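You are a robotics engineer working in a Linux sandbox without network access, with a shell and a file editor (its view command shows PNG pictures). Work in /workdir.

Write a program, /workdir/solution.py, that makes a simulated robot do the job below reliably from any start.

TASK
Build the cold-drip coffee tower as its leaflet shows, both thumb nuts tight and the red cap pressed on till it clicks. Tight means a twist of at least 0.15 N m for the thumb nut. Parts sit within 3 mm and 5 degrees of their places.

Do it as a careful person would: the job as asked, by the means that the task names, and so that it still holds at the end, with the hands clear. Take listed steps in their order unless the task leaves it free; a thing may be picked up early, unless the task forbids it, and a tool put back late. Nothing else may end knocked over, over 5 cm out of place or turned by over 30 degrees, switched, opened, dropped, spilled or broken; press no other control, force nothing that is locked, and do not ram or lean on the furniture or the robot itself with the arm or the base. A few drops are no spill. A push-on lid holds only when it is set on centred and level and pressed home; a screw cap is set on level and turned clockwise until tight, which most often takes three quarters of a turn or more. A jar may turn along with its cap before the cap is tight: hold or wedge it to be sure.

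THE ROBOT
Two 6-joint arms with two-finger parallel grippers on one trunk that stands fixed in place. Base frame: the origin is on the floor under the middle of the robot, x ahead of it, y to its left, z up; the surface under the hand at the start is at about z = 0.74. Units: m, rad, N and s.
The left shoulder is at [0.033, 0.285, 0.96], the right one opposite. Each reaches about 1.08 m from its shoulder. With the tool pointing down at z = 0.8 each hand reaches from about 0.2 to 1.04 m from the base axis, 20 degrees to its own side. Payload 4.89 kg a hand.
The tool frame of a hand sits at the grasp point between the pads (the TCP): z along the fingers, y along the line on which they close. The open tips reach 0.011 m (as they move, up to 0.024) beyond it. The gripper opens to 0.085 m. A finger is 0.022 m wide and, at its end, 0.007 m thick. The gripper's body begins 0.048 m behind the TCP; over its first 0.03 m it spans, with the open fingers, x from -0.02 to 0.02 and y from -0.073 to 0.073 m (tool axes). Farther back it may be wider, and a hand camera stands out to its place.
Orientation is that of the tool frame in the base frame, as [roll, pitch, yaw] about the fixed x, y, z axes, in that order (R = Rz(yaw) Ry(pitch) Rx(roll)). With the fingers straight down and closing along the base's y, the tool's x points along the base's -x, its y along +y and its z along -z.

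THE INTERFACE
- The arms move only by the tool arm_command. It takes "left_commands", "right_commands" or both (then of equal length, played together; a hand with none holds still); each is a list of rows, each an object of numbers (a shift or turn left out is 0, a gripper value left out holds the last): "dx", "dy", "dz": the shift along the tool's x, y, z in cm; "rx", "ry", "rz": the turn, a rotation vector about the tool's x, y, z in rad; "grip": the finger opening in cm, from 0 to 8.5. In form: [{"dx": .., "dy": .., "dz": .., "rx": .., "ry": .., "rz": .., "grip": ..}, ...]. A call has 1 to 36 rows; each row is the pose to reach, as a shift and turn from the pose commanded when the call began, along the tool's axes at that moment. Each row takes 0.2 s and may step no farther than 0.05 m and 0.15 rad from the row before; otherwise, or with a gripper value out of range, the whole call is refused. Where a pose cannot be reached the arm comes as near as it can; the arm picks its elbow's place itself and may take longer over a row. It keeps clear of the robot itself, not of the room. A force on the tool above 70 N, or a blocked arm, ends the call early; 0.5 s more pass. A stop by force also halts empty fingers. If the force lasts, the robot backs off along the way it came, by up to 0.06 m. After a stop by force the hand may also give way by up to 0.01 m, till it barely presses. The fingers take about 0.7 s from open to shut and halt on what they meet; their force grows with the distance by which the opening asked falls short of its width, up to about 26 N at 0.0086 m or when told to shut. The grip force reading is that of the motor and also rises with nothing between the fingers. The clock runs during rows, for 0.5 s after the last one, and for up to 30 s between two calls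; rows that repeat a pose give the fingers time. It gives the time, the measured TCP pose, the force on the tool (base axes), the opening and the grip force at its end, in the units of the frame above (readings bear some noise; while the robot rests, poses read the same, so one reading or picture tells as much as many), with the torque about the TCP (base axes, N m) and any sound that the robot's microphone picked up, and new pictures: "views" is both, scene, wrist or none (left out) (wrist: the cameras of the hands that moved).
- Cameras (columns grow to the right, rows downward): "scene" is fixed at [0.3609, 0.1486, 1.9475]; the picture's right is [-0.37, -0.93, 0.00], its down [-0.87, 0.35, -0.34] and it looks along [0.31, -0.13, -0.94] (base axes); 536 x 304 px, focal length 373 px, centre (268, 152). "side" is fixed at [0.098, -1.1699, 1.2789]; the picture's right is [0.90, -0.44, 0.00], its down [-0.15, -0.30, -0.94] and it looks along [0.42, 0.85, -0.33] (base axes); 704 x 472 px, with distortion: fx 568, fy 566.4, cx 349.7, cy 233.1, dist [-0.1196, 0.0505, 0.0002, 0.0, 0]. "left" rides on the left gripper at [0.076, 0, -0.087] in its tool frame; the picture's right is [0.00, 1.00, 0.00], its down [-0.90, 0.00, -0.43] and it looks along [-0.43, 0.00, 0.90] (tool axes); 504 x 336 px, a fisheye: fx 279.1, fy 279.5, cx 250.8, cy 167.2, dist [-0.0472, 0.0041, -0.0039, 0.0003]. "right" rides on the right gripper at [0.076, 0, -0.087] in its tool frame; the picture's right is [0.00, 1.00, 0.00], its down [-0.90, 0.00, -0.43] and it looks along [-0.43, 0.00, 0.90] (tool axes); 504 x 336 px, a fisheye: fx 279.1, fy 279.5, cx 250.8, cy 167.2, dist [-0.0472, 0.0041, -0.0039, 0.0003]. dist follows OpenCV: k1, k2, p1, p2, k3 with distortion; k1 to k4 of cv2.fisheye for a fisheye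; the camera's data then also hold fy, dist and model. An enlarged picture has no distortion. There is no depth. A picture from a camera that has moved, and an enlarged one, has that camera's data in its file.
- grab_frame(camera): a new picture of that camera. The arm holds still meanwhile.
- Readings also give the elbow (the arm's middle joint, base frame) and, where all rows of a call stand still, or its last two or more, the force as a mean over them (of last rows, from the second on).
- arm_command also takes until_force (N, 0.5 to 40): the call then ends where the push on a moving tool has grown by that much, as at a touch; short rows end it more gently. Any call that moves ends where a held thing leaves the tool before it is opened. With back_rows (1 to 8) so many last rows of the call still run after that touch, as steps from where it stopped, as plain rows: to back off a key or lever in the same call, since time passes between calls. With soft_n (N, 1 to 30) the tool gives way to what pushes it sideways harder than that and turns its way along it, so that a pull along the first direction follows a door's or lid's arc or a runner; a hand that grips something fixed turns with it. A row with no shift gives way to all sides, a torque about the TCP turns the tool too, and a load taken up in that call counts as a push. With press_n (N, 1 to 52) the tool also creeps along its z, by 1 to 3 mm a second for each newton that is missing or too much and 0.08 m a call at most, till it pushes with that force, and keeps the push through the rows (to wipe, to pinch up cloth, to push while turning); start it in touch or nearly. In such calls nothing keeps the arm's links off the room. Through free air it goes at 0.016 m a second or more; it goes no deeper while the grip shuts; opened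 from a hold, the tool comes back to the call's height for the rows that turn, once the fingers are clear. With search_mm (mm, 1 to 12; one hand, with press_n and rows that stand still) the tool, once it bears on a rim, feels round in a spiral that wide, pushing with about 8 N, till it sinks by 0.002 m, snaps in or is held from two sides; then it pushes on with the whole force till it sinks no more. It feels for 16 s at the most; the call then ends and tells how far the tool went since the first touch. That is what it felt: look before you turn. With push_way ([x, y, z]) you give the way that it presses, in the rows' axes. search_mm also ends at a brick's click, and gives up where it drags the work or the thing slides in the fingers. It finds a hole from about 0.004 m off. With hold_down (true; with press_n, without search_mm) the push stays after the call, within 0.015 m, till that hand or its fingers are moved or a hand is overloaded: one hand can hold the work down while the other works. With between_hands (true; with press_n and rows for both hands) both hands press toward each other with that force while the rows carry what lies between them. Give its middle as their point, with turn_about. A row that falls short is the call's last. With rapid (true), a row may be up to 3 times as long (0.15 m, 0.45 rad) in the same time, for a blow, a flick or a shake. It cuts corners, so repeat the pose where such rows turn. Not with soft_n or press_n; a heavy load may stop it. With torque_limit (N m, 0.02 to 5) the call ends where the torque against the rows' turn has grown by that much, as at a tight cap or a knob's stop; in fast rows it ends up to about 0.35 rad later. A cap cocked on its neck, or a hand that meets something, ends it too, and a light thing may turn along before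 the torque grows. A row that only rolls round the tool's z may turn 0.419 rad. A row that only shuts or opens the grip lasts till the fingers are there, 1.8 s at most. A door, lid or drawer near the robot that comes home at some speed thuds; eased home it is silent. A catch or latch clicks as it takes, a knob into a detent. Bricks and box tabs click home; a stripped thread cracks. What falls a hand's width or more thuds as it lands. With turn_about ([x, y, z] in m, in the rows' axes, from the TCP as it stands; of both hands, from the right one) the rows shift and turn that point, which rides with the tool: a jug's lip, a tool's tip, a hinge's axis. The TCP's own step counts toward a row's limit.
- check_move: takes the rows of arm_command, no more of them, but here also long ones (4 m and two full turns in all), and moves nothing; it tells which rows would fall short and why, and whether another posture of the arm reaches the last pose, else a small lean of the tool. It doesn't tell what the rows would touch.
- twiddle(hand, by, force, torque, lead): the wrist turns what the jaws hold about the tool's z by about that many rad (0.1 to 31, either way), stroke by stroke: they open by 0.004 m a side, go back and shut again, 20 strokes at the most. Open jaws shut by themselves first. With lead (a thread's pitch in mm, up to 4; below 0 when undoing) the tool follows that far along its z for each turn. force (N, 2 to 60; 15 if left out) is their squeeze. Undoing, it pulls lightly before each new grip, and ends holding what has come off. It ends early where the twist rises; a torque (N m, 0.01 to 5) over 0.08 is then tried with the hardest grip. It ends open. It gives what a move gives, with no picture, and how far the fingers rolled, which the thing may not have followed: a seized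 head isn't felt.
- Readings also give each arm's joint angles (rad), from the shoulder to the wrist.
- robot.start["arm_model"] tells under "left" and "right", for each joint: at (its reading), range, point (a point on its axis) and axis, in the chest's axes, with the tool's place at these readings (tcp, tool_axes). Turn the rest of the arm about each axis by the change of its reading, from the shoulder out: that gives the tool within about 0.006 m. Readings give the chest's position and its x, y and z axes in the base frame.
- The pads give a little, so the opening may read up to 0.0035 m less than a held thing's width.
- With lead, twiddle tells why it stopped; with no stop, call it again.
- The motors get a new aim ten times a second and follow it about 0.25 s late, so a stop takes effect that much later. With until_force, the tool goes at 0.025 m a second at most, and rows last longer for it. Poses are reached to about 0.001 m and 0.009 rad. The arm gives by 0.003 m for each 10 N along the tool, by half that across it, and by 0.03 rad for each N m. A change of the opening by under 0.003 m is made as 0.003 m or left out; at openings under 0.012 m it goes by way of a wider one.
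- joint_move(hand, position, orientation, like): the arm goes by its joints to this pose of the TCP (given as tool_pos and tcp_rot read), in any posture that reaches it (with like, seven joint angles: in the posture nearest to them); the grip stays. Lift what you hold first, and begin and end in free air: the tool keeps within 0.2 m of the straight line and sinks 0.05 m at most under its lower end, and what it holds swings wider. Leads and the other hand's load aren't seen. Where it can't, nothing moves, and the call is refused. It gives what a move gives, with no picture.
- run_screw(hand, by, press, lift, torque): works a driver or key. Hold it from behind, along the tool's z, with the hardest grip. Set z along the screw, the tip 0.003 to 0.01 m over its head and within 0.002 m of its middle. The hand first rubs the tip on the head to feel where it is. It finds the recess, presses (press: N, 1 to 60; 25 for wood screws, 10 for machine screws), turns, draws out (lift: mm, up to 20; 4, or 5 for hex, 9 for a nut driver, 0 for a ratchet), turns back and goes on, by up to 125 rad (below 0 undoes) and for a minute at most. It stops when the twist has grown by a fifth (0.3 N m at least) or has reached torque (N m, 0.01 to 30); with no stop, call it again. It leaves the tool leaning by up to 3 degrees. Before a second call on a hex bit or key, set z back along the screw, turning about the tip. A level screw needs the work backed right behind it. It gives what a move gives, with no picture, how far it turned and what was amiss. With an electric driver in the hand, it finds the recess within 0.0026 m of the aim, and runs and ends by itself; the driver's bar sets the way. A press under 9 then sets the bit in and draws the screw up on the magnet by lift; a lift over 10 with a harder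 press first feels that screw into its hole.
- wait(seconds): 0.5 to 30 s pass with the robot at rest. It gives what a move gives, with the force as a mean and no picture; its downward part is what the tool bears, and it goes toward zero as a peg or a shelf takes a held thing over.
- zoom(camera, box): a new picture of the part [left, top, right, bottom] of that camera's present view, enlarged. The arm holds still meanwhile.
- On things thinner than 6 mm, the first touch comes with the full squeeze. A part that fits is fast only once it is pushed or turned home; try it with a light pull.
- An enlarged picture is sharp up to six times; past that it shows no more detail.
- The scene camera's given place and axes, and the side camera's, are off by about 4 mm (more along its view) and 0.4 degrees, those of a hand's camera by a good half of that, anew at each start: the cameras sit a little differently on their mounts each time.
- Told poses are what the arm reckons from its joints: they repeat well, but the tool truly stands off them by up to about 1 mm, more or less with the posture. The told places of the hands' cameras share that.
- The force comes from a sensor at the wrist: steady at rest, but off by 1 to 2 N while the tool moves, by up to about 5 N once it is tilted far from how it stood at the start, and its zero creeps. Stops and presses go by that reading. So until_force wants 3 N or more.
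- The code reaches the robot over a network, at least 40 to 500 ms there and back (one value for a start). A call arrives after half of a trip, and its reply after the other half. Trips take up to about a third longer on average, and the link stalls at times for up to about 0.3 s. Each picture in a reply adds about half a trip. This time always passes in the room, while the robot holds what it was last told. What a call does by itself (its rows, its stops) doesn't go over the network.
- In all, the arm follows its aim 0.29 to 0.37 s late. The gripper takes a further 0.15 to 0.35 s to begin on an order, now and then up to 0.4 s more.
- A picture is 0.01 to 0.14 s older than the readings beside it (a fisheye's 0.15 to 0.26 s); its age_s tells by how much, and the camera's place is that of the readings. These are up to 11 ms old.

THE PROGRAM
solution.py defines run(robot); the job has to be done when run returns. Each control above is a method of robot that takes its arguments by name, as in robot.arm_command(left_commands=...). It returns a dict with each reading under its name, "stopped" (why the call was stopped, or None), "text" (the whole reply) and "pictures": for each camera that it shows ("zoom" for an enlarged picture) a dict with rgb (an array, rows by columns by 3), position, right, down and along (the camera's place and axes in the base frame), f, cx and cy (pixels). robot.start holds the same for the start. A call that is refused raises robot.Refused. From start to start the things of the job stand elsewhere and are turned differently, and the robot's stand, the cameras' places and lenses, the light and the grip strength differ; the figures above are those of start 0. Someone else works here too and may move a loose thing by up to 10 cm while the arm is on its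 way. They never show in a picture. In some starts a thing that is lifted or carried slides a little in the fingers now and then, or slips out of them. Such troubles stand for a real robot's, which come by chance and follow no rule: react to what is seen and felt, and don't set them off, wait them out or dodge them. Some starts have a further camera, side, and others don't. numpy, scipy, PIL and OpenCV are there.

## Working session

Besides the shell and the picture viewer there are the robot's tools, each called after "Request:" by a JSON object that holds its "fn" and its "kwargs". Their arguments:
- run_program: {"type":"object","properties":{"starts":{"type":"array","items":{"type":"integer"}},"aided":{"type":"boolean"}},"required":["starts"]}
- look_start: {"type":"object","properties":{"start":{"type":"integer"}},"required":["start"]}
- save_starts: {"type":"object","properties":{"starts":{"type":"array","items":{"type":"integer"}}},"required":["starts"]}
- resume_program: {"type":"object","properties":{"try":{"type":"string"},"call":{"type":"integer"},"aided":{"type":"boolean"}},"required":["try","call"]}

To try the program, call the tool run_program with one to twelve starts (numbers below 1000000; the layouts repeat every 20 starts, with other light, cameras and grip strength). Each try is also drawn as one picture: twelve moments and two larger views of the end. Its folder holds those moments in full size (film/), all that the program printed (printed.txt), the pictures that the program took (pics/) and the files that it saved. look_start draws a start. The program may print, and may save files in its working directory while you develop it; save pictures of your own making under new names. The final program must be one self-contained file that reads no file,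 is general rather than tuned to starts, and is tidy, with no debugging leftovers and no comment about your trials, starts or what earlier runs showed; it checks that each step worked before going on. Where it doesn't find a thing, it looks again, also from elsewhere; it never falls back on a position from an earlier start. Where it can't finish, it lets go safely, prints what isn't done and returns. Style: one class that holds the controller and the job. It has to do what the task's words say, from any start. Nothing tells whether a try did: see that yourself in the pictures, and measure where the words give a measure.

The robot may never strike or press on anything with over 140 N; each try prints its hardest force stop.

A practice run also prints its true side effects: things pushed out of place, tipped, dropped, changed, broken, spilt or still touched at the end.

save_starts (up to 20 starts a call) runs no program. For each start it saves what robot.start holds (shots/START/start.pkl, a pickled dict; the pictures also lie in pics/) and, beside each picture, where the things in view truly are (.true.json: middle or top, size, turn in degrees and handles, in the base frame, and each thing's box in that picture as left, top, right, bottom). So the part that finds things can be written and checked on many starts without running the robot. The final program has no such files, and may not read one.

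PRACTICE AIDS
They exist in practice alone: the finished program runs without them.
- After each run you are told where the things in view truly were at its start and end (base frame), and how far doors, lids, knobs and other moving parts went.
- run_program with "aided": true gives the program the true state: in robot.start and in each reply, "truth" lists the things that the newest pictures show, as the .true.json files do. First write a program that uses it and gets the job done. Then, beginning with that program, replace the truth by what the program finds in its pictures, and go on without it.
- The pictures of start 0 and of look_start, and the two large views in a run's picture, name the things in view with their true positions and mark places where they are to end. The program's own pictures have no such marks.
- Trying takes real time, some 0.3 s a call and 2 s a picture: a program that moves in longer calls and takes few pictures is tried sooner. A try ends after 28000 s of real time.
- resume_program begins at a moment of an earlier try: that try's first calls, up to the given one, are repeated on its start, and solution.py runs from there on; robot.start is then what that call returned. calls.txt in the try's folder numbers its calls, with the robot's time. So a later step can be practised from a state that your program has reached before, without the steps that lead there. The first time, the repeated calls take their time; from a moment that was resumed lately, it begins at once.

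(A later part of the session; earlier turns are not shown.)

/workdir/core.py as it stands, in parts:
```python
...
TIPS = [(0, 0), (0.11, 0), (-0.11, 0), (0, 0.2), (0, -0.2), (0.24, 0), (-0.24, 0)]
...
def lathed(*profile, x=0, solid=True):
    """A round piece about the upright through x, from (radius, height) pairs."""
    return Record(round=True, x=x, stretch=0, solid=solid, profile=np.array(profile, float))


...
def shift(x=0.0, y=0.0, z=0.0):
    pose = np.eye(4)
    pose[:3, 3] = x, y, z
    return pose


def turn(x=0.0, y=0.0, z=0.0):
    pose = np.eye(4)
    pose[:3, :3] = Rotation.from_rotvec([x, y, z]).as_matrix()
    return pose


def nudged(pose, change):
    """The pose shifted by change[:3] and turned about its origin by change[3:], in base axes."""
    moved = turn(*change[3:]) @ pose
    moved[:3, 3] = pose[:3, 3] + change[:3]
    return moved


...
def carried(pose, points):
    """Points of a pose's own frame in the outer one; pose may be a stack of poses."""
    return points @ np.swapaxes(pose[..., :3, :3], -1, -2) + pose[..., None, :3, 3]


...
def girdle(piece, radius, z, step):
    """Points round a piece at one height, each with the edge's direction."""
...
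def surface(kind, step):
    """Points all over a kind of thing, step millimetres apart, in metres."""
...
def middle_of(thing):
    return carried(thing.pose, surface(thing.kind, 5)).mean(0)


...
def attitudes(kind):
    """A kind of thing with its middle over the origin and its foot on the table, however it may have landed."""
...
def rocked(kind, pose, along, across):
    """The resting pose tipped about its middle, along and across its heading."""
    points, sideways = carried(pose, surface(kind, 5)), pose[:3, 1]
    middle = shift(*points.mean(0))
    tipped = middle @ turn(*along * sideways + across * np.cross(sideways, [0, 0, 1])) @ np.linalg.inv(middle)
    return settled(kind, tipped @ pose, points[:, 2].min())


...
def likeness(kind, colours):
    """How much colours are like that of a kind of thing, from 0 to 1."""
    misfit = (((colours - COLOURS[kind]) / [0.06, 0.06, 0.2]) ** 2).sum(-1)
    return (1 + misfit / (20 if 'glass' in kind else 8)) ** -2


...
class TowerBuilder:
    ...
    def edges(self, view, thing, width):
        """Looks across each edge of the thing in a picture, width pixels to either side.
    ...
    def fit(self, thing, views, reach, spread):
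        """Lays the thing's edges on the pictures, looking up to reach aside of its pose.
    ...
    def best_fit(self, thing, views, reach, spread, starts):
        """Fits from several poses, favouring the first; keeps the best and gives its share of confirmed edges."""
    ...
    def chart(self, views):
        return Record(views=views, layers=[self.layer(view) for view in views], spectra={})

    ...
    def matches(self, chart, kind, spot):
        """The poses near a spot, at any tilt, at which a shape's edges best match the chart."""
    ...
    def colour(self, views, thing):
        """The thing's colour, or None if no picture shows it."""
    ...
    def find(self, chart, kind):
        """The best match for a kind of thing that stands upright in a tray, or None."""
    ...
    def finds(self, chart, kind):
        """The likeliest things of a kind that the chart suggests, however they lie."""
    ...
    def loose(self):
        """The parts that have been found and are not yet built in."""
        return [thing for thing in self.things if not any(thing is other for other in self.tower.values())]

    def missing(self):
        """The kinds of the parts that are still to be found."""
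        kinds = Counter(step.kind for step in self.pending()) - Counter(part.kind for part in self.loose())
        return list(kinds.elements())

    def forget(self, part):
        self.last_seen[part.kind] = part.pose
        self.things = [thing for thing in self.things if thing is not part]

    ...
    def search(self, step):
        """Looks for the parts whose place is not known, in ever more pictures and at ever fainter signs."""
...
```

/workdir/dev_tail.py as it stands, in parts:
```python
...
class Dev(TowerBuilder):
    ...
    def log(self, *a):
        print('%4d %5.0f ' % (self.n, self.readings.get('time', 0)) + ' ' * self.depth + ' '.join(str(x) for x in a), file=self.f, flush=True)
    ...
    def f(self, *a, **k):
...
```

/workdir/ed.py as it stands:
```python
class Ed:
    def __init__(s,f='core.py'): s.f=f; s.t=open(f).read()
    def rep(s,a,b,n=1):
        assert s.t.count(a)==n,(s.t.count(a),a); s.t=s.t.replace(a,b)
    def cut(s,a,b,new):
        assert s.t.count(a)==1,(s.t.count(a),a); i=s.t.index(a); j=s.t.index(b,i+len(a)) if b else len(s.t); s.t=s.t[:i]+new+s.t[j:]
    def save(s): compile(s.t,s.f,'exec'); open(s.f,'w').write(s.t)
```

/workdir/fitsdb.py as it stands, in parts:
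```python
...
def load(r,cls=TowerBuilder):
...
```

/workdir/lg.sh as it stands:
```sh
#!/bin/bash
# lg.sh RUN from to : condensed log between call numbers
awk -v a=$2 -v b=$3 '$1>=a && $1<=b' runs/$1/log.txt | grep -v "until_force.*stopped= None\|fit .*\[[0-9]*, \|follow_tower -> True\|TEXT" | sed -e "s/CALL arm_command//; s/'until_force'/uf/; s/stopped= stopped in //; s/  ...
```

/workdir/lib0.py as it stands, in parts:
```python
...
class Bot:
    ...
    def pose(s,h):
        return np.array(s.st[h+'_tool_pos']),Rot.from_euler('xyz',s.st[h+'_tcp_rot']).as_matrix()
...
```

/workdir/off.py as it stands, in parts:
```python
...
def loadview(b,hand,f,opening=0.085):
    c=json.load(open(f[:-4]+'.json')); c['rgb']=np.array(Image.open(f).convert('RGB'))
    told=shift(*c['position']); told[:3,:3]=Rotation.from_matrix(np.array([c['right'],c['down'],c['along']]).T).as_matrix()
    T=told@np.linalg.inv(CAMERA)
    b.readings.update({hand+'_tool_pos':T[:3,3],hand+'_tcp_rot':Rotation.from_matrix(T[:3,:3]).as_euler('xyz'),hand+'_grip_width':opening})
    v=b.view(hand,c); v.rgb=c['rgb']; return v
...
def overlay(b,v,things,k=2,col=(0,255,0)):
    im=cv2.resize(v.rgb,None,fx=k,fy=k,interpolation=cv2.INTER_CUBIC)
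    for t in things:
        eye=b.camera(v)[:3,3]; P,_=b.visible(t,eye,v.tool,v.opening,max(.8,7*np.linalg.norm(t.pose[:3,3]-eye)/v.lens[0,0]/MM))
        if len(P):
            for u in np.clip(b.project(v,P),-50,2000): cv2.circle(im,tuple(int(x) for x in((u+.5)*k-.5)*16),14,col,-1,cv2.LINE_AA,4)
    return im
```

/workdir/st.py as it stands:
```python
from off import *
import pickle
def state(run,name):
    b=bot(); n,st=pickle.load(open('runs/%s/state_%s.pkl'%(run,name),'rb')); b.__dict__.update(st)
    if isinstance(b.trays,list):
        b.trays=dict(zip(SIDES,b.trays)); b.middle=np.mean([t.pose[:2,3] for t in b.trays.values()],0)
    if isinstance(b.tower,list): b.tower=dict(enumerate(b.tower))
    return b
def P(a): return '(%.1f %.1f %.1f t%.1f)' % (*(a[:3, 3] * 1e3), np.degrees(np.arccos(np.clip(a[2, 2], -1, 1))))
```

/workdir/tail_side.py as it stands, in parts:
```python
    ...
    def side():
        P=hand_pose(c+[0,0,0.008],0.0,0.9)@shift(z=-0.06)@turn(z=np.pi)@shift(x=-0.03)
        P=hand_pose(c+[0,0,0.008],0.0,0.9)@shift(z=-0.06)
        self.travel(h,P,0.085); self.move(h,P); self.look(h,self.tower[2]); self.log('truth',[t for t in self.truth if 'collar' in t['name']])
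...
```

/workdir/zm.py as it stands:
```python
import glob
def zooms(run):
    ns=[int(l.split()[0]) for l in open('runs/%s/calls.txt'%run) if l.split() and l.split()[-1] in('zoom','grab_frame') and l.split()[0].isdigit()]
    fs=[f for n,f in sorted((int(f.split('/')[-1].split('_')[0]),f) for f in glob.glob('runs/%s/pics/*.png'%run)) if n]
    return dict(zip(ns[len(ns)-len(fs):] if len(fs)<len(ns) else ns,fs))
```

```bash
cd /workdir && ./lg.sh 025_start60 835 880 200 | grep -v "find_tray\| fit [a-mo-z]" | head -20; python - <<'E'
from zm import zooms
import cv2,numpy as np
ims=[]
for run,ns in (('025_start60',(868,870)),('025_start56',(115,117)),('025_start57',(308,310)),('025_start54',(411,413)),('025_start54',(108,110))):
    Z=zooms(run)
    for n in ns:
        im=cv2.resize(cv2.imread(Z[n]),(330,330),interpolation=cv2.INTER_AREA); cv2.putText(im,'%s %d'%(run[-2:],n),(4,16),0,.55,(0,0,255),2); ims.append(im)
ims+=[ims[0]*0]*2
cv2.imwrite('pics/a.png',np.vstack([np.hstack(ims[i:i+4]) for i in (0,4,8)]))
E
```

```text
 835 1914 {} stopped= None (689.9 58.7 1031.9 t179.5) F [ 0.1 0.2 -0.1] w 40.0 ['heard: thud']
 835 1914 TESTDROP nut (690.3 58.1 997.7 t0.2)
 835 1914 TROUBLE test drop ['place', 'sight', 'travel', 'glide', '_follow2']
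 835 1914 === STEP 13 nut 1
 850 1928 TRUTH [([0.74, 0.121, 0.752], 90)]
 850 1928 finds -> ('nut', ['0.30 (741.0 118.1 756.8 t178.1)', '0.27 (733.2 123.1 778.9 t136.5)', '0.08 (600.1 -1.5 757.1 t100.7)']) cpu 18
 866 1968 TRUTH [([0.74, 0.121, 0.752], 90)]
 866 1968 finds -> ('nut', ['0.40 (739.3 117.0 759.5 t178.8)', '0.10 (560.0 32.5 751.7 t73.9)', '0.06 (472.7 94.4 765.4 t61.7)']) cpu 3
 870 1982 TRUTH [([0.74, 0.121, 0.752], 90)]
 870 1982 examine -> ('(739.3 117.0 759.5 t178.8)', 'MISTAKE') cpu 3
 874 1994 TRUTH [([0.74, 0.121, 0.752], 90)]
 874 1994 examine -> ('(733.2 123.1 778.9 t136.5)', 'MISTAKE') cpu 3
```

View /workdir/pics/a.png

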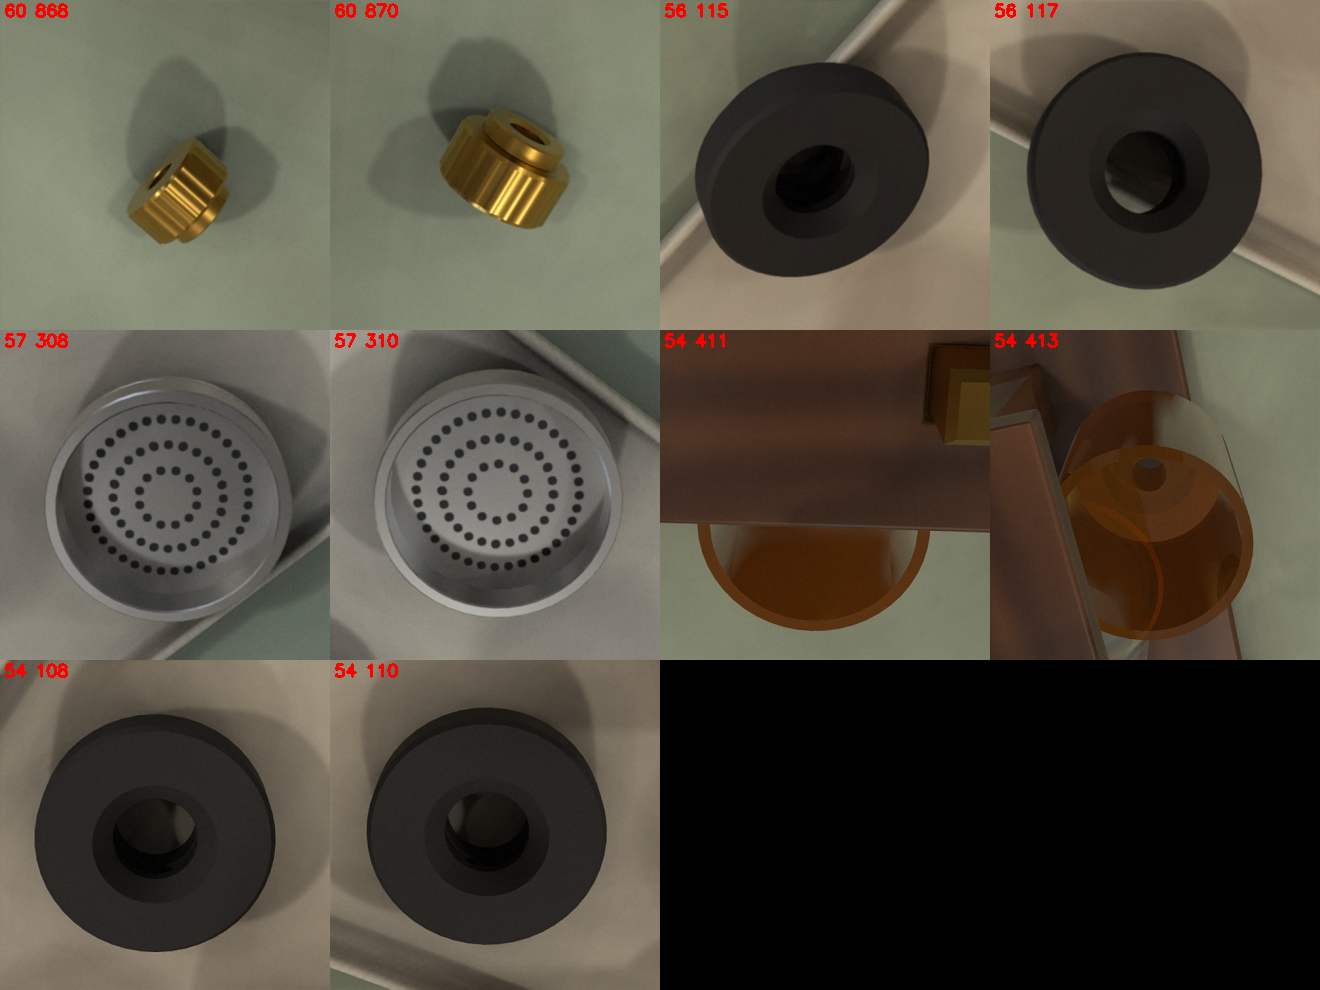

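```bash
cd /workdir && ./lg.sh 025_start56 1118 1132 190 | tail -12; echo; ./lg.sh 025_start54 353 470 170 | grep -v "find_tray\|TRUTH\|inspect\|outlook" | grep "lower post\|dark shelf\|TROUBLE\|TOUCH\|plan\|heard\|verify\|travel" | head -40
```

```text
1121 2841 fit cap [1121] q0.75 [0.1 -0.0 -0.2|-0.0 0.0 0.1] (651.1 -237.9 744.8 t1.0) 
1124 2848 fit cap [1124] q0.69 [0.3 0.4 -0.8|0.0 -0.0 -0.1] (651.4 -237.5 744.0 t0.9) 
1127 2852 fit cap [1127] q0.71 [0.0 0.1 0.0|0.7 -0.1 -0.1] (651.4 -237.4 744.1 t0.6) 
1128 2854 grip -> 21.6 asked 0.0 force 35.5 
1129 2854 fit cap [1129] q0.68 [-0.1 -0.1 0.3|-0.0 0.0 0.2] (651.3 -237.6 744.4 t0.6) 
1129 2854 fit cap [1129] q0.68 [-0.0 -0.0 0.0|-0.0 0.0 0.2] (651.2 -237.6 744.4 t0.7) 
1129 2854 inspect -> (True, '(0.8 0.4 34.2 t179.2)', ([ 0.1, -0.8])) 
1129 2854 outlook -> [-68.5 14.5 0.0|0.0 0.0 0.0] 
1131 2864 {} row 22 (right hand): the held thing left the tool (624.0 -0.9 1117.9 t179.1) F [-0.5 -0.7 1.1] w 0.0 ['heard: thud']
1131 2864 TROUBLE it slipped out of the fingers ['place', 'sight', 'travel', 'glide', '_follow2', 'follow']
1131 2864 === STEP 17 cap 1
1132 2869 {} stopped= None (647.3 -314.6 1094.9 t179.8) F [-1. 0.1 1.1] w 0.0 ['heard: thud, thud']

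 353 727 plan -> total 8.0 right direct True cost 7.0 grip (0.0 -21.1 27.0 t180.0) open 30 heading 113 
 357 739 fit dark shelf [357] q0.91 [-0.1 -0.2 0.0|-0.1 -0.0 -0.0] (768.5 71.1 740.1 t0.2) err [ 0.5 -0.9 0.1]
 357 739 fit dark shelf [357] q0.91 [0.0 0.0 -0.0|-0.2 -0.1 0.0] (768.5 71.1 740.1 t0.2) err [ 0.5 -0.8 0.1]
 360 746 fit dark shelf [360] q0.96 [-0.3 -0.2 -0.3|0.6 -0.8 0.0] (768.2 70.9 739.7 t0.8) err [ 0.1 -1.1 -0.3]
 363 750 fit dark shelf [363] q0.81 [-0.3 -0.3 0.1|0.1 0.0 0.1] (768.2 70.8 740.5 t0.8) err [ 0.1 -1.2 0.5]
 365 752 fit dark shelf [365] q0.86 [-0.8 -0.2 0.1|0.2 0.0 -0.6] (767.6 70.8 740.5 t0.9) err [-0.5 -1.2 0.5]
 368 758 fit lower post [368] q0.95 [-0.2 0.5 -0.3|-0.0 -0.0 0.3] (666.9 57.3 761.5 t0.1) err [-0.9 -0.7 -0.5]
 369 758 fit lower post [369] q1.00 [-1.0 0.1 0.2|-0.0 -0.0 0.7] (720.8 -80.9 762.0 t0.1) err [-1. -1.9 0. ]
 372 761 fit dark shelf [372] q0.88 [-0.4 -0.3 -0.4|0.0 0.0 0.3] (693.5 -13.3 923.2 t0.2) err [-0.5 -1.3 0.2]
 375 768 {uf: 4.5} row 18 (right hand): TOUCH (714.9 -3.3 898.5 t179.7) F [0.6 0.5 0.4] w 15.5 
 378 771 fit dark shelf [378] q0.91 [0.2 0.2 -0.4|-0.1 -0.0 -0.1] (694.4 -11.5 870.0 t0.2) err [-0.6 -1.5 -0. ]
 378 771 verify -> [0.3 0.3 -0.0|-0.0 0.2 -0.1] 
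 378 771 plan -> total 0.0 left direct True cost 0.0 grip (0.0 0.0 83.3 t180.0) open 70 heading -0 
 392 798 TROUBLE test drop ['place', 'sight', 'travel', 'glide', '_follow2']
 417 842 plan -> total 17.5 left direct False cost 3.2 grip (-13.1 0.0 64.9 t151.4) open 70 heading -154 cpu 17
 433 890 {uf: 4.5} row 17 (left hand): TOUCH (791.1 97.8 803.8 t144.5) F [-0.4 -2. 0.4] w 55.1 
 435 893 plan -> total 0.0 left direct True cost 0.0 grip (0.0 0.0 83.3 t180.0) open 70 heading -15 
 450 915 fit dark shelf [450] q0.68 [0.2 2.5 2.2|-0.2 -0.0 -0.9] (694.6 -9.0 872.1 t0.2) err [ 0.6 -1. 12.1]
 455 923 {uf: 4.5} row 10 (left hand): TOUCH (694.6 -8.9 954.5 t179.6) F [ 0. -0.4 -0.6] w 55.1 
 459 928 fit dark shelf [459] q0.65 [1.0 0.7 0.5|-0.0 -0.0 0.1] (695.6 -8.3 872.6 t0.2) err [ 1.6 -0.3 12.6]
 464 936 {uf: 4.5} row 14 (left hand): TOUCH (696.3 -7.9 940.7 t179.2) F [-0.3 -0.7 -0.2] w 55.1 
 467 939 TROUBLE it is not fully in its seat ['verify']
 467 939 plan -> total 0.0 left direct True cost 0.0 grip (0.0 0.0 83.3 t180.0) open 70 heading -24 
```

View /workdir/runs/025_start54/film.png

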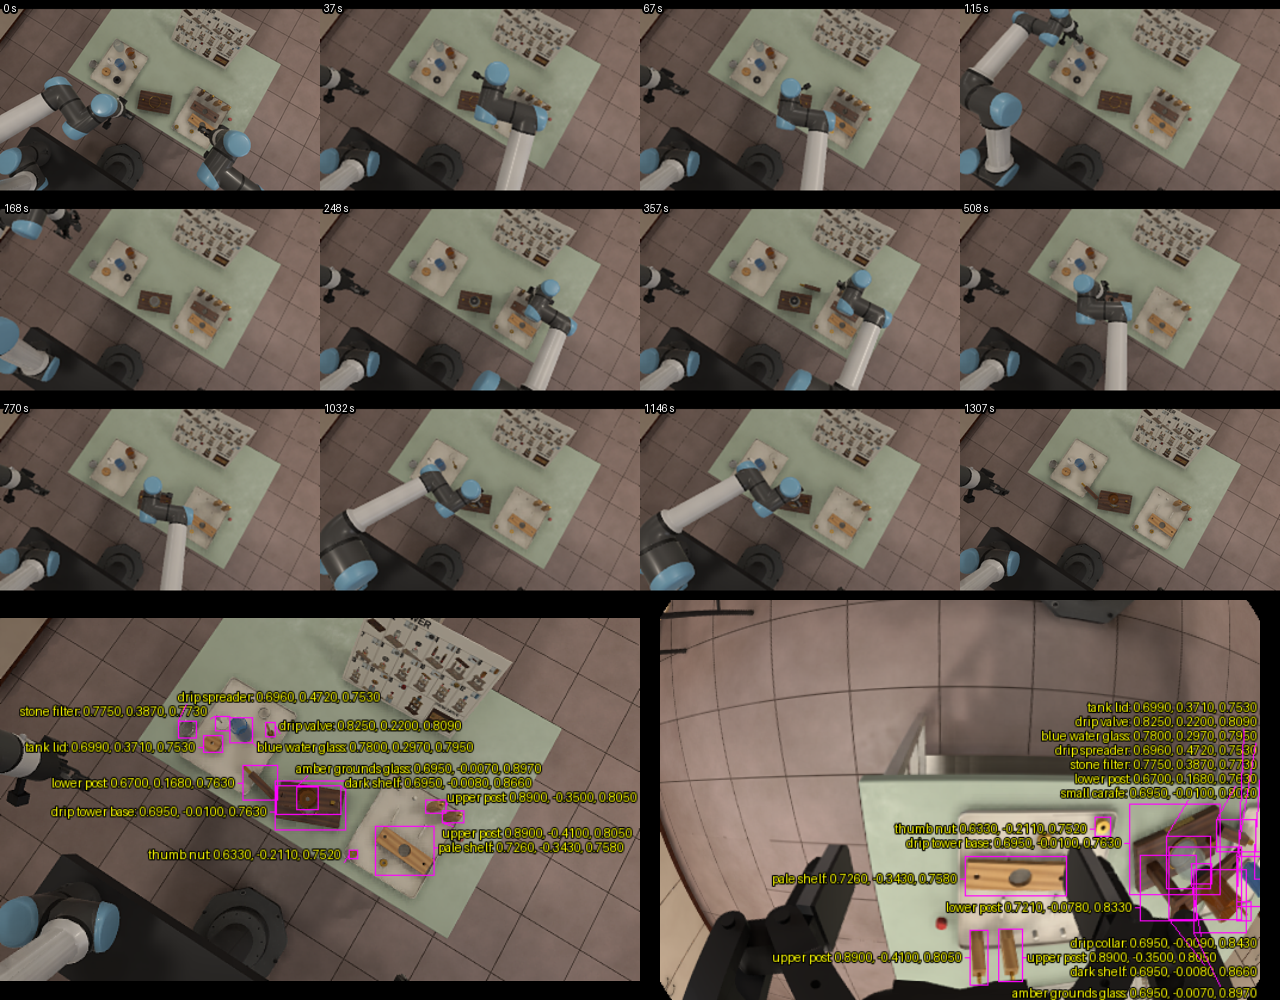

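```bash
cd /workdir && ./lg.sh 025_start56 874 970 175 | grep -v "find_tray\|TRUTH\|TEXT" | cut -c1-175 | head -60; echo; ./lg.sh 025_start55 62 101 170 | grep -v "find\|TRUTH" | head -20
```

```text
 874 2184 examine -> ('(777.5 220.6 747.2 t81.3)', '(778.0 220.8 746.7 t81.1)') 
 874 2184 plan -> total 21.1 left direct False cost 0.7 grip (-20.1 0.0 83.0 t90.0) open 22 heading -56 cpu 48
 878 2222 fit valve [878] q0.94 [0.2 -0.1 -0.4|0.0 -0.0 0.0] (778.2 220.6 746.3 t81.2) err [1.1 0.1 0.2]
 878 2222 fit valve [878] q0.94 [0.1 0.1 -0.1|0.1 -0.1 0.1] (778.2 220.7 746.2 t81.3) err [1.2 0.1 0. ]
 882 2231 fit valve [882] q0.93 [0.2 0.3 0.3|0.0 -0.0 0.2] (778.4 221.0 746.5 t81.3) err [1.5 0.3 0.3]
 885 2236 fit valve [885] q0.95 [0.7 0.9 0.4|1.1 -0.9 0.8] (778.8 221.6 747.0 t82.2) err [ 2.2 0.3 -0.2]
 886 2238 grip -> 7.6 asked 0.0 force 36.3 
 887 2238 fit valve [887] q0.82 [1.3 -0.1 -0.4|0.6 -0.5 0.7] (779.4 220.6 746.5 t81.6) err [ 1.8 0.6 -1. ]
 887 2238 inspect -> (True, '(-83.5 -0.4 20.5 t89.1)', ([57.3, -0.2])) 
 891 2250 fit valve [891] q0.88 [-0.6 -1.0 -7.0|1.1 -0.5 -0.3] (806.1 89.7 871.2 t92.6) err [-0.8 -1.4 -6.7]
 891 2250 inspect -> (True, '(-84.3 -0.6 27.5 t90.3)', ([57.3, 0.1])) 
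 894 2259 {uf: 4.5} row 19 (left hand): TOUCH (839.5 169.7 767.9 t175.5) F [ 0.4 -0.4 1.6] w 7.6 
 895 2261 grip -> 23.6 asked 24.0 force 0.1 
 896 2262 put_down -> [('valve', '(805.8 90.4 753.5 t94.2)')] 
 896 2262 plan -> total 7.8 left direct True cost 5.8 grip (-20.9 0.0 129.8 t134.2) open 22 heading -108 cpu 11
 900 2282 fit valve [900] q0.60 [3.5 -3.1 -0.1|0.0 0.0 1.5] (809.3 87.3 753.4 t94.2) err [-7.1 -1.3 0.6]
 900 2282 fit valve [900] q0.58 [-0.0 0.1 -0.2|-0.0 0.0 -0.0] (809.3 87.4 753.2 t94.2) err [-7.1 -1.3 0.4]
 904 2292 fit valve [904] q0.61 [-0.4 -0.9 0.0|0.0 -0.0 -0.3] (808.9 86.4 753.2 t94.2) err [-7.2 -2.3 0.5]
 907 2296 fit valve [907] q0.61 [0.5 0.6 -0.7|-0.0 0.0 0.1] (809.7 87.6 753.0 t94.2) err [-6.7 -1. 0.2]
 908 2298 grip -> 8.0 asked 0.0 force 35.8 
 909 2298 fit valve [909] q0.67 [4.6 1.5 0.7|0.0 -0.0 0.1] (814.1 89.0 753.5 t94.2) err [ 1.7 -0.6 -0.2]
 909 2298 fit valve [909] q0.68 [2.5 4.8 -9.0|19.8 -7.5 1.4] (816.6 93.8 744.5 t73.1) err [ 1.7 2.3 14.4]
 909 2298 inspect -> (True, '(64.4 -4.2 106.0 t155.4)', ([-23.8, 1.4])) 
 909 2298 outlook -> [27.2 53.4 61.0|0.0 0.0 0.0] 
 912 2309 fit blue glass [912] q0.96 [-0.3 -0.0 -0.1|-0.0 -0.0 0.0] (691.3 22.0 972.4 t0.0) err [ 1.3 -0. 0.4]
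 915 2313 fit valve [915] q0.39 [-3.1 3.3 -0.5|-0.0 -0.0 -0.0] (688.8 25.0 1093.9 t0.1) err [-27.4 13.1 9.9]
 915 2313 fit valve [915] q0.59 [39.7 -16.7 -16.0|-8.1 -17.2 0.5] (728.5 8.3 1078.0 t19.2) err [-6.8 5.4 -9.6]
 915 2313 inspect -> (True, '(36.2 0.3 137.2 t174.5)', ([-5.5, 0.6])) 
 919 2328 {uf: 4.5} row 19 (left hand): TOUCH (710.3 9.7 1123.1 t174.3) F [-0.3 0.3 2.2] w 7.6 
 920 2330 outlook -> [63.2 34.4 0.0|0.0 0.0 0.0] 
 924 2337 fit blue glass [924] q0.97 [-0.4 0.2 -0.0|0.0 -0.0 -0.1] (690.9 22.2 972.3 t0.0) err [0.9 0.2 0.3]
 927 2342 fit valve [927] q0.47 [1.3 -0.1 -4.3|1.1 0.1 -0.0] (693.3 20.3 1091.8 t0.9) err [ -7.4 4.4 -11.2]
 927 2342 fit valve [927] q0.58 [-34.0 18.3 19.8|8.0 16.8 0.3] (659.2 38.7 1111.6 t19.2) err [-22.7 13.9 5. ]
 927 2342 inspect -> (True, '(72.0 1.2 118.1 t155.2)', ([-24. , 0.6])) 
 930 2352 {uf: 4.5} row 18 (left hand): TOUCH (703.7 12.0 1179.6 t154.8) F [-2.6 1.5 4. ] w 7.6 
 931 2370 {'press_n': 8, 'push_way': [0.4259394650659997, -0.011392923168825841, 0.9046799287045998], 'search_mm': 4} stopped= None (704.1 12.2 1178.2 t154.8) F [-1.3 2. 8.9] 
 932 2371 {uf: 4.5} row 3 (left hand): TOUCH (703.7 11.9 1178.3 t154.9) F [-1.5 1.5 3.5] w 7.6 
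 933 2373 outlook -> [28.0 53.1 61.0|0.0 0.0 0.0] 
 937 2378 fit blue glass [937] q0.98 [-0.2 -0.3 0.0|0.0 -0.0 -0.0] (690.7 21.9 972.3 t0.0) err [ 0.8 -0.2 0.3]
 940 2382 fit valve [940] q0.45 [3.6 -2.9 0.1|-0.7 -0.7 0.0] (693.7 19.1 1094.4 t0.9) err [-21.9 13. -4.6]
 940 2382 fit valve [940] q0.53 [31.8 -16.7 0.6|-8.8 -17.0 -0.5] (725.5 2.4 1095.0 t19.9) err [-8.9 6.1 -7.9]
 940 2382 inspect -> (True, '(34.9 0.2 134.3 t175.3)', ([-4.7, 0.9])) 
 944 2398 {uf: 4.5} row 19 (left hand): TOUCH (711.5 8.7 1122.2 t175.2) F [0.3 0.5 2.8] w 7.6 
 945 2415 {'press_n': 8, 'push_way': [0.08190813622337462, -0.020522009382986917, 0.9964285746360838], 'search_mm': 4} stopped= None (707.0 8.3 1121.2 t175.1) F [ 1.1 -0.7 7.4
 946 2417 {uf: 4.5} row 3 (left hand): TOUCH (707.5 8.3 1121.1 t175.0) F [ 0.3 -0.4 1.4] w 7.6 
 947 2418 TROUBLE it does not go into its seat ['place']
 947 2418 === STEP 15 valve 2
 951 2428 travel -> [-56.3 -6.0 269.7|4.1 -10.8 -0.0] 
 952 2428 fit valve [952] q0.47 [2.5 4.4 -2.3|0.2 -0.1 -0.2] (751.0 84.2 1001.0 t86.2) err [-2.1 0.5 11.3]
 952 2428 fit valve [952] q0.46 [-0.0 -0.1 -0.1|0.0 -0.0 0.0] (751.0 84.1 1000.9 t86.2) err [-2.1 0.4 11.2]
 952 2428 inspect -> (True, '(31.8 0.0 129.8 t175.5)', ([-4.4, 0.7])) 
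 958 2443 TROUBLE it does not go back to its place ['put_down']
 958 2443 === STEP 15 valve 3
 961 2451 fit valve [961] q0.51 [2.7 -0.0 -0.2|-0.2 0.0 -0.2] (872.5 194.2 865.3 t0.5) err [-9.6 1.7 0.3]
 961 2451 fit valve [961] q0.53 [-0.1 -0.1 0.3|-0.1 0.1 -0.0] (872.3 194.1 865.6 t0.5) err [-9.7 1.7 0.6]
 961 2451 inspect -> (True, '(29.2 -0.1 129.9 t175.4)', ([-4.5, 1. ])) 
 964 2461 {uf: 4.5} row 19 (left hand): TOUCH (887.5 192.8 867.7 t175.1) F [-0.6 0.1 1.2] w 7.6 
 965 2462 grip -> 24.0 asked 24.0 force 0.0 
 966 2464 put_down -> [('valve', '(869.3 195.5 740.0 t0.3)')] cpu 3
 966 2464 plan -> total 1.1 left direct True cost 0.5 grip (6.2 0.0 139.1 t165.7) open 22 heading 90 

 64 121 fit base [64] q0.90 [0.1 0.1 -0.2|0.0 -0.0 0.1] (838.6 23.6 739.8 t0.0) err [-0.4 -0.4 -0.2]
 66 127 {uf: 4.5} row 15 (left hand): TOUCH (839.1 23.4 774.6 t179.8) F [-1.6 0.7 2.5] w 82.4 
 68 130 grip -> 0.0 asked 0.0 force 21.5 
 70 137 grip -> 85.0 asked 85.0 force 0.1 
 72 139 fit base [72] q0.12 [6.7 -3.7 0.0|-0.0 -0.0 1.3] (762.7 10.4 740.0 t0.0) err [-95.3 -76.6 0. ]
 72 139 follow_tower -> False 
 89 159 base_shift -> [-90. -90. 0.] 
 91 170 fit base [91] q0.89 [1.0 -0.2 -0.3|-0.0 -0.0 0.1] (857.1 86.7 739.7 t0.0) err [-0.9 -0.3 -0.3]
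 93 175 {uf: 4.5} row 15 (left hand): TOUCH (857.6 87.0 774.7 t179.9) F [0.4 0. 2.2] w 82.4 
 95 178 grip -> 76.0 asked 0.0 force 28.2 
 98 188 grip -> 85.0 asked 85.0 force 0.1 
 100 190 fit base [100] q0.56 [-0.1 -1.1 -0.1|0.0 0.0 -2.8] (766.2 -3.9 739.9 t0.0) err [-0.8 -0.9 -0.1]
 100 190 follow_tower -> False 
```

```bash
cd /workdir && export OMP_NUM_THREADS=1 && cat > e4.py <<'E'
from ed import Ed
e=Ed()
e.rep('''def lathed(*profile, x=0, solid=True):
    """A round piece about the upright through x, from (radius, height) pairs."""
    return Record(round=True, x=x, stretch=0, solid=solid, profile=np.array(profile, float))
''','''def lathed(*profile, x=0, solid=True, smooth=False):
    """A round piece about the upright through x, from (radius, height) pairs; a smooth one has no creases."""
    return Record(round=True, x=x, stretch=0, solid=solid, smooth=smooth, profile=np.array(profile, float))
''')
e.rep("solid=solid, profile=np.array(profile, float))\n\n\n# A piece","solid=solid, smooth=False, profile=np.array(profile, float))\n\n\n# A piece")
e.rep("(24.1, 64.3), (24.1, 80)), lathed","(24.1, 64.3), (24.1, 80), smooth=True), lathed")
e.rep("""        edges += [girdle(piece, radius, z, step) for radius, z in piece.profile]
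""","""        sides = np.diff(piece.profile, axis=0)
        for number, (radius, z) in enumerate(piece.profile):
            ring = girdle(piece, radius, z, step)
            if piece.smooth and 0 < number < len(sides):
                outward, climbs = sides[number - 1:number + 1].T
                facing = np.outer(ring[:, :2] @ eye[:2] / radius - radius, climbs) > (eye[2] - z) * outward
                ring = ring[facing[:, 0] != facing[:, 1]]
            edges.append(ring)
""")
e.save()
E
python e4.py && cat > excases.py <<'E'
"""collect examine cases: close views + recomputed finds"""
from st import *
from zm import zooms
import re,os
def case(run,n):
    L=open('runs/%s/log.txt'%run).read().split('\n'); i=next(i for i,l in enumerate(L) if ' examine -> ' in l and int(l.split()[0])==n)
    m=next(re.match(r'\s*\d+\s+\d+ === STEP (\d+) (.*) (\d+)$',l) for l in L[i::-1] if '=== STEP' in l); name='%02d'%int(m[1])+('_%s'%m[3] if m[3]!='0' else '')
    fl=next(x for x in L[i::-1] if ' fit ' in x); kind=re.search(r'fit (.*?) \[',fl)[1]; ns=eval(re.search(r'(\[\d+, \d+\])',fl)[1]); pose=re.search(r"examine -> \('(\(.*?\))'",L[i])[1]
    sl=next(x for x in L[i::-1] if 'finds ->' in x and pose in x); end=int(sl.split()[0]); Z=zooms(run); sv=[k for k in sorted(Z) if k<=end][-10:]
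    tr=next((x for x in L[i::-1] if 'TRUTH' in x),''); T=[(np.array(eval(a)),int(t)) for a,t in re.findall(r'\((\[[^\]]*\]), (\d+)\)',tr)]
    b=state(run,name); side=lambda f:'left' if json.load(open(f[:-4]+'.json'))['position'][1]>0 else 'right'
    if kind not in b.missing(): b.forget(min((t for t in b.loose() if t.kind==kind),key=lambda t:np.linalg.norm(t.pose[:3,3]*1e3-[float(x) for x in pose[1:].split()[:3]])))
    S=[loadview(b,side(Z[sv[0]]),Z[k]) for k in sv]; b.mistakes=[]; xyz=np.array([float(x) for x in pose[1:].split()[:3]])*1e-3
    F=b.finds(b.chart(S),kind); f=min(F,key=lambda f:np.linalg.norm(f.pose[:3,3]-xyz))
    return dict(run=run,n=n,name=name,kind=kind,files=[Z[k] for k in ns],hand='left' if xyz[1]>.03 else 'right',find=f,truth=T,off=np.linalg.norm(f.pose[:3,3]-xyz),things=b.things)
if __name__=='__main__':
    os.makedirs('exc',exist_ok=True)
    for a in sys.argv[2:]:
        s,n=a.split('@'); c=case('%s_start%s'%(sys.argv[1],s),int(n)); pickle.dump(c,open('exc/%s_%s.pkl'%(sys.argv[1],a),'wb')); print(a,c['kind'],'%.2f'%c['find'].score,P(c['find'].pose),'off %.0f'%(c['off']*1e3),flush=True)
E
(timeout 570 python excases.py 025 60@870 60@874 56@117 56@121 57@310 59@112 59@388 54@110 54@413 54@183 55@405 60@423 > o1.txt 2>&1 & timeout 570 python excases.py 025 58@1039 58@1451 58@613 58@966 53@576 59@117 59@168 60@936 55@756 56@708 53@141 58@429 > o2.txt 2>&1; wait); cat o1.txt o2.txt
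```

```text
60@870 nut 0.40 (739.3 117.0 759.5 t178.8) off 0
60@874 nut 0.27 (733.2 123.1 778.9 t136.5) off 0
56@117 collar 0.46 (691.3 272.4 746.4 t1.4) off 0
56@121 collar 0.37 (692.5 275.4 749.0 t12.8) off 0
57@310 spreader 0.64 (659.7 414.8 743.5 t9.1) off 0
59@112 carafe 0.41 (791.0 244.6 773.2 t90.0) off 2
59@388 carafe 0.51 (790.7 244.2 773.5 t91.1) off 126
54@110 collar 0.79 (738.5 228.6 742.9 t0.0) off 0
54@413 amber glass 0.53 (717.9 58.5 758.9 t7.3) off 0
54@183 lower post 0.74 (847.0 -113.4 753.5 t87.7) off 0
55@405 amber glass 0.42 (770.6 141.6 767.9 t90.3) off 0
60@423 carafe 0.51 (773.9 508.9 743.6 t0.1) off 0
58@1039 nut 0.13 (717.0 69.6 775.6 t73.1) off 0
58@1451 nut 0.08 (676.5 15.8 771.2 t84.6) off 0
58@613 nut 0.11 (1023.5 -65.0 776.4 t64.8) off 0
58@966 nut 0.12 (1023.7 -64.9 776.5 t65.3) off 0
53@576 pale shelf 0.14 (614.4 124.9 774.2 t20.1) off 0
59@117 carafe 0.38 (724.1 216.2 799.9 t67.8) off 154
59@168 carafe 0.50 (790.3 244.5 774.6 t91.6) off 59
60@936 nut 0.10 (560.0 32.5 751.7 t73.9) off 0
55@756 nut 0.50 (686.4 -99.3 740.4 t1.0) off 0
56@708 nut 0.61 (825.6 -242.1 744.4 t2.4) off 0
53@141 collar 0.56 (617.4 359.7 744.4 t7.8) off 0
58@429 upper post 0.65 (720.2 -60.9 744.2 t0.3) off 0
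```

```bash
cd /workdir && export OMP_NUM_THREADS=1 && cat > t32.py <<'E'
from st import *
import glob
def single(b,t,views): return [b.fit(Record(kind=t.kind,pose=t.pose),[v],.002,(.001,.02)).mean() for v in views]
for f in sorted(glob.glob('exc/*.pkl'))[int(sys.argv[1])::2]:
    c=pickle.load(open(f,'rb')); b=state(c['run'],c['name']); b.things=c['things']; k=c['kind']; find=c['find']; views=[loadview(b,c['hand'],x) for x in c['files']]
    if c['off']>.01: continue
    def show(t,q):
        cc=carried(t.pose,np.array([[0,0,surface(k,5)[:,2].max()/2]]))[0]; T=min(c['truth'] or [(np.zeros(3),0)],key=lambda T:np.linalg.norm(T[0]-cc)); col=b.colour(views,t)
        return 'q%.2f s%s l%.2f e%.0f %s/%d'%(q,np.array(single(b,t,views)),-1 if col is None else likeness(k,col),np.linalg.norm(T[0]-cc)*1e3,P(t.pose).split()[-1][:-3],T[1])
    middle=shift(*surface(k,5).mean(0)); t=Record(kind=k,pose=find.pose); t0=time.process_time()
    starts=[rocked(k,find.pose,*tip) for tip in TIPS]+find.rivals+[find.pose@middle@turn(y=np.pi)@np.linalg.inv(middle)]
    q=b.best_fit(t,views,.006,(.004,.08),starts); s=f[8:-4]+' '+k+' | '+show(t,q); p1=t.pose
    M=b.matches(b.chart(views),k,middle_of(find)[:2]); q=b.best_fit(t,views,.006,(.004,.08),[p1]+M); s+=' | '+show(t,q)
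    q=b.best_fit(t,views,.004,(.004,.08),[t.pose]+[nudged(t.pose@middle,np.r_[0,0,0,d])@np.linalg.inv(middle) for d in np.vstack([np.eye(3),-np.eye(3)])*.2]); s+=' | '+show(t,q)
    print(s,'%.0fs'%(time.process_time()-t0),flush=True)
E
(python t32.py 0 > o1.txt 2>&1 & python t32.py 1 > o2.txt 2>&1; wait); sort o1.txt o2.txt
```

```text
53@141 collar | q0.64 s[0.9  0.93] l0.93 e1 t0/0 | q0.64 s[0.91 0.92] l0.93 e1 t0/0 | q0.64 s[0.9  0.93] l0.94 e1 t0/0 6s
53@576 pale shelf | q0.75 s[1.  0.8] l0.12 e802 t2/23 | q0.79 s[1.   0.76] l0.11 e804 t2/23 | q0.76 s[1.   0.76] l0.11 e804 t2/23 5s
54@110 collar | q0.59 s[0.89 0.93] l0.97 e2 t0/0 | q0.61 s[0.89 0.93] l0.97 e2 t0/0 | q0.59 s[0.89 0.93] l0.97 e2 t0/0 7s
54@183 lower post | q0.64 s[0.81 0.88] l0.52 e4 t93/90 | q0.64 s[0.79 0.88] l0.52 e4 t93/90 | q0.64 s[0.8  0.89] l0.52 e4 t93/90 5s
54@413 amber glass | q0.51 s[0.93 0.51] l0.84 e4 t5/0 | q0.94 s[0.98 0.95] l0.83 e1 t0/0 | q0.94 s[0.98 0.95] l0.83 e1 t0/0 4s
55@405 amber glass | q0.71 s[0.79 0.72] l0.33 e1 t89/90 | q0.71 s[0.77 0.73] l0.33 e1 t89/90 | q0.71 s[0.77 0.72] l0.33 e1 t89/90 5s
55@756 nut | q0.74 s[0.82 0.77] l0.76 e2 t0/0 | q0.75 s[0.82 0.77] l0.76 e2 t0/0 | q0.76 s[0.81 0.75] l0.77 e2 t0/0 5s
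56@117 collar | q0.53 s[0.83 0.88] l0.98 e2 t20/25 | q0.72 s[0.82 0.91] l0.98 e1 t25/25 | q0.72 s[0.83 0.92] l0.98 e1 t25/25 6s
56@121 collar | q0.39 s[0.3  0.58] l0.98 e3 t9/25 | q0.66 s[0.83 0.9 ] l0.98 e1 t25/25 | q0.65 s[0.83 0.9 ] l0.98 e1 t25/25 5s
56@708 nut | q0.78 s[0.75 0.79] l0.97 e59 t0/0 | q0.78 s[0.76 0.79] l0.97 e59 t0/0 | q0.77 s[0.75 0.79] l0.96 e59 t0/0 3s
57@310 spreader | q0.52 s[0.73 0.76] l0.89 e2 t0/0 | q0.52 s[0.73 0.76] l0.89 e2 t0/0 | q0.52 s[0.74 0.76] l0.89 e2 t0/0 7s
58@1039 nut | q0.72 s[0.   0.72] l0.05 e888 t72/180 | q0.69 s[0.   0.69] l0.05 e885 t72/180 | q0.75 s[0.   0.66] l0.05 e883 t72/180 3s
58@1451 nut | q0.65 s[0.65 0.  ] l0.05 e901 t80/180 | q0.66 s[0.66 0.  ] l0.05 e903 t80/180 | q0.66 s[0.66 0.  ] l0.05 e904 t79/180 3s
58@429 upper post | q0.72 s[0.95 0.97] l0.72 e2 t0/0 | q0.72 s[0.95 0.97] l0.72 e2 t0/0 | q0.72 s[0.95 0.98] l0.72 e2 t0/0 7s
58@613 nut | q0.58 s[0.58 0.59] l0.01 e1128 t59/180 | q0.58 s[0.59 0.6 ] l0.02 e1127 t59/180 | q0.58 s[0.6 0.6] l0.01 e1127 t59/180 2s
58@966 nut | q0.61 s[0.59 0.62] l0.02 e1126 t59/180 | q0.60 s[0.59 0.62] l0.02 e1126 t59/180 | q0.60 s[0.6  0.62] l0.02 e1126 t58/180 2s
59@112 carafe | q0.67 s[0.7  0.77] l0.86 e1 t89/90 | q0.66 s[0.74 0.77] l0.86 e1 t89/90 | q0.67 s[0.74 0.77] l0.86 e1 t89/90 3s
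60@423 carafe | q0.69 s[0.83 0.91] l1.00 e1 t0/0 | q0.68 s[0.84 0.91] l1.00 e1 t0/0 | q0.67 s[0.84 0.91] l1.00 e1 t0/0 4s
60@870 nut | q0.42 s[0.43 0.43] l0.82 e2 t178/90 | q0.40 s[0.44 0.44] l0.86 e4 t178/90 | q0.42 s[0.44 0.44] l0.95 e4 t178/90 6s
60@874 nut | q0.41 s[0.42 0.42] l0.97 e2 t27/90 | q0.44 s[0.45 0.44] l0.87 e3 t12/90 | q0.46 s[0.51 0.42] l0.89 e3 t13/90 5s
60@936 nut | q0.51 s[0.65 0.54] l0.02 e193 t95/90 | q0.50 s[0.45 0.54] l0.02 e186 t89/90 | q0.51 s[0.52 0.59] l0.02 e184 t80/90 4s
```

```bash
cd /workdir && export OMP_NUM_THREADS=1 && cat > t33.py <<'E'
from st import *
c=pickle.load(open('exc/025_60@870.pkl','rb')); b=state(c['run'],c['name']); b.things=c['things']; k=c['kind']; find=c['find']; views=[loadview(b,c['hand'],x) for x in c['files']]
def single(b,t,views): return [b.fit(Record(kind=t.kind,pose=t.pose),[v],.002,(.001,.02)).mean() for v in views]
m=middle_of(find); R=[]; t0=time.process_time()
for p in attitudes(k):
    t=Record(kind=k,pose=shift(*m[:2])@p); p0=t.pose; s=b.fit(t,views,.005,(.004,.12)); R.append(((s-.4).sum(),s.mean(),P(p0),t.pose))
print(len(R),time.process_time()-t0)
R.sort(key=lambda r:-r[0])
for r in R[:12]: print('%.1f %.2f'%r[:2],r[2],P(r[3]),np.array(single(b,Record(kind=k,pose=r[3]),views)))
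t=Record(kind=k,pose=R[0][3])
cv2.imwrite('pics/a.png',np.hstack([cv2.resize(overlay(b,v,[t],1),(500,500)) for v in views])[...,::-1])
E
python t33.py
```

```text
230 21.517312781
220.9 0.82 (740.1 124.6 752.7 t90.0) (742.6 128.5 752.7 t89.9) [0.81 0.9 ]
76.2 0.55 (741.9 124.2 752.7 t90.0) (741.0 129.1 752.5 t90.6) [0.77 0.86]
62.3 0.52 (736.9 109.8 751.3 t77.1) (738.4 111.3 750.5 t80.1) [0.57 0.53]
51.3 0.50 (731.7 118.8 752.7 t90.0) (733.2 120.1 752.2 t91.2) [0.49 0.53]
50.4 0.50 (742.4 123.8 751.3 t77.1) (743.0 125.4 750.3 t75.9) [0.5  0.55]
45.0 0.45 (737.8 113.9 759.8 t154.3) (738.0 116.5 758.9 t152.3) [0.45 0.4 ]
41.1 0.48 (735.2 110.6 755.8 t102.9) (734.7 111.4 754.8 t102.3) [0.41 0.53]
38.7 0.47 (736.0 110.8 749.3 t64.3) (736.2 114.2 748.3 t64.7) [0.44 0.5 ]
38.4 0.47 (733.2 117.0 747.1 t51.4) (734.2 117.3 745.3 t54.8) [0.5  0.48]
36.3 0.47 (741.5 123.5 749.3 t64.3) (742.3 124.8 749.0 t71.6) [0.43 0.55]
35.3 0.44 (734.4 117.0 760.2 t141.4) (733.6 118.3 757.9 t141.6) [0.5  0.41]
33.2 0.46 (731.9 118.8 755.8 t102.9) (731.1 120.2 754.4 t102.6) [0.52 0.46]
```

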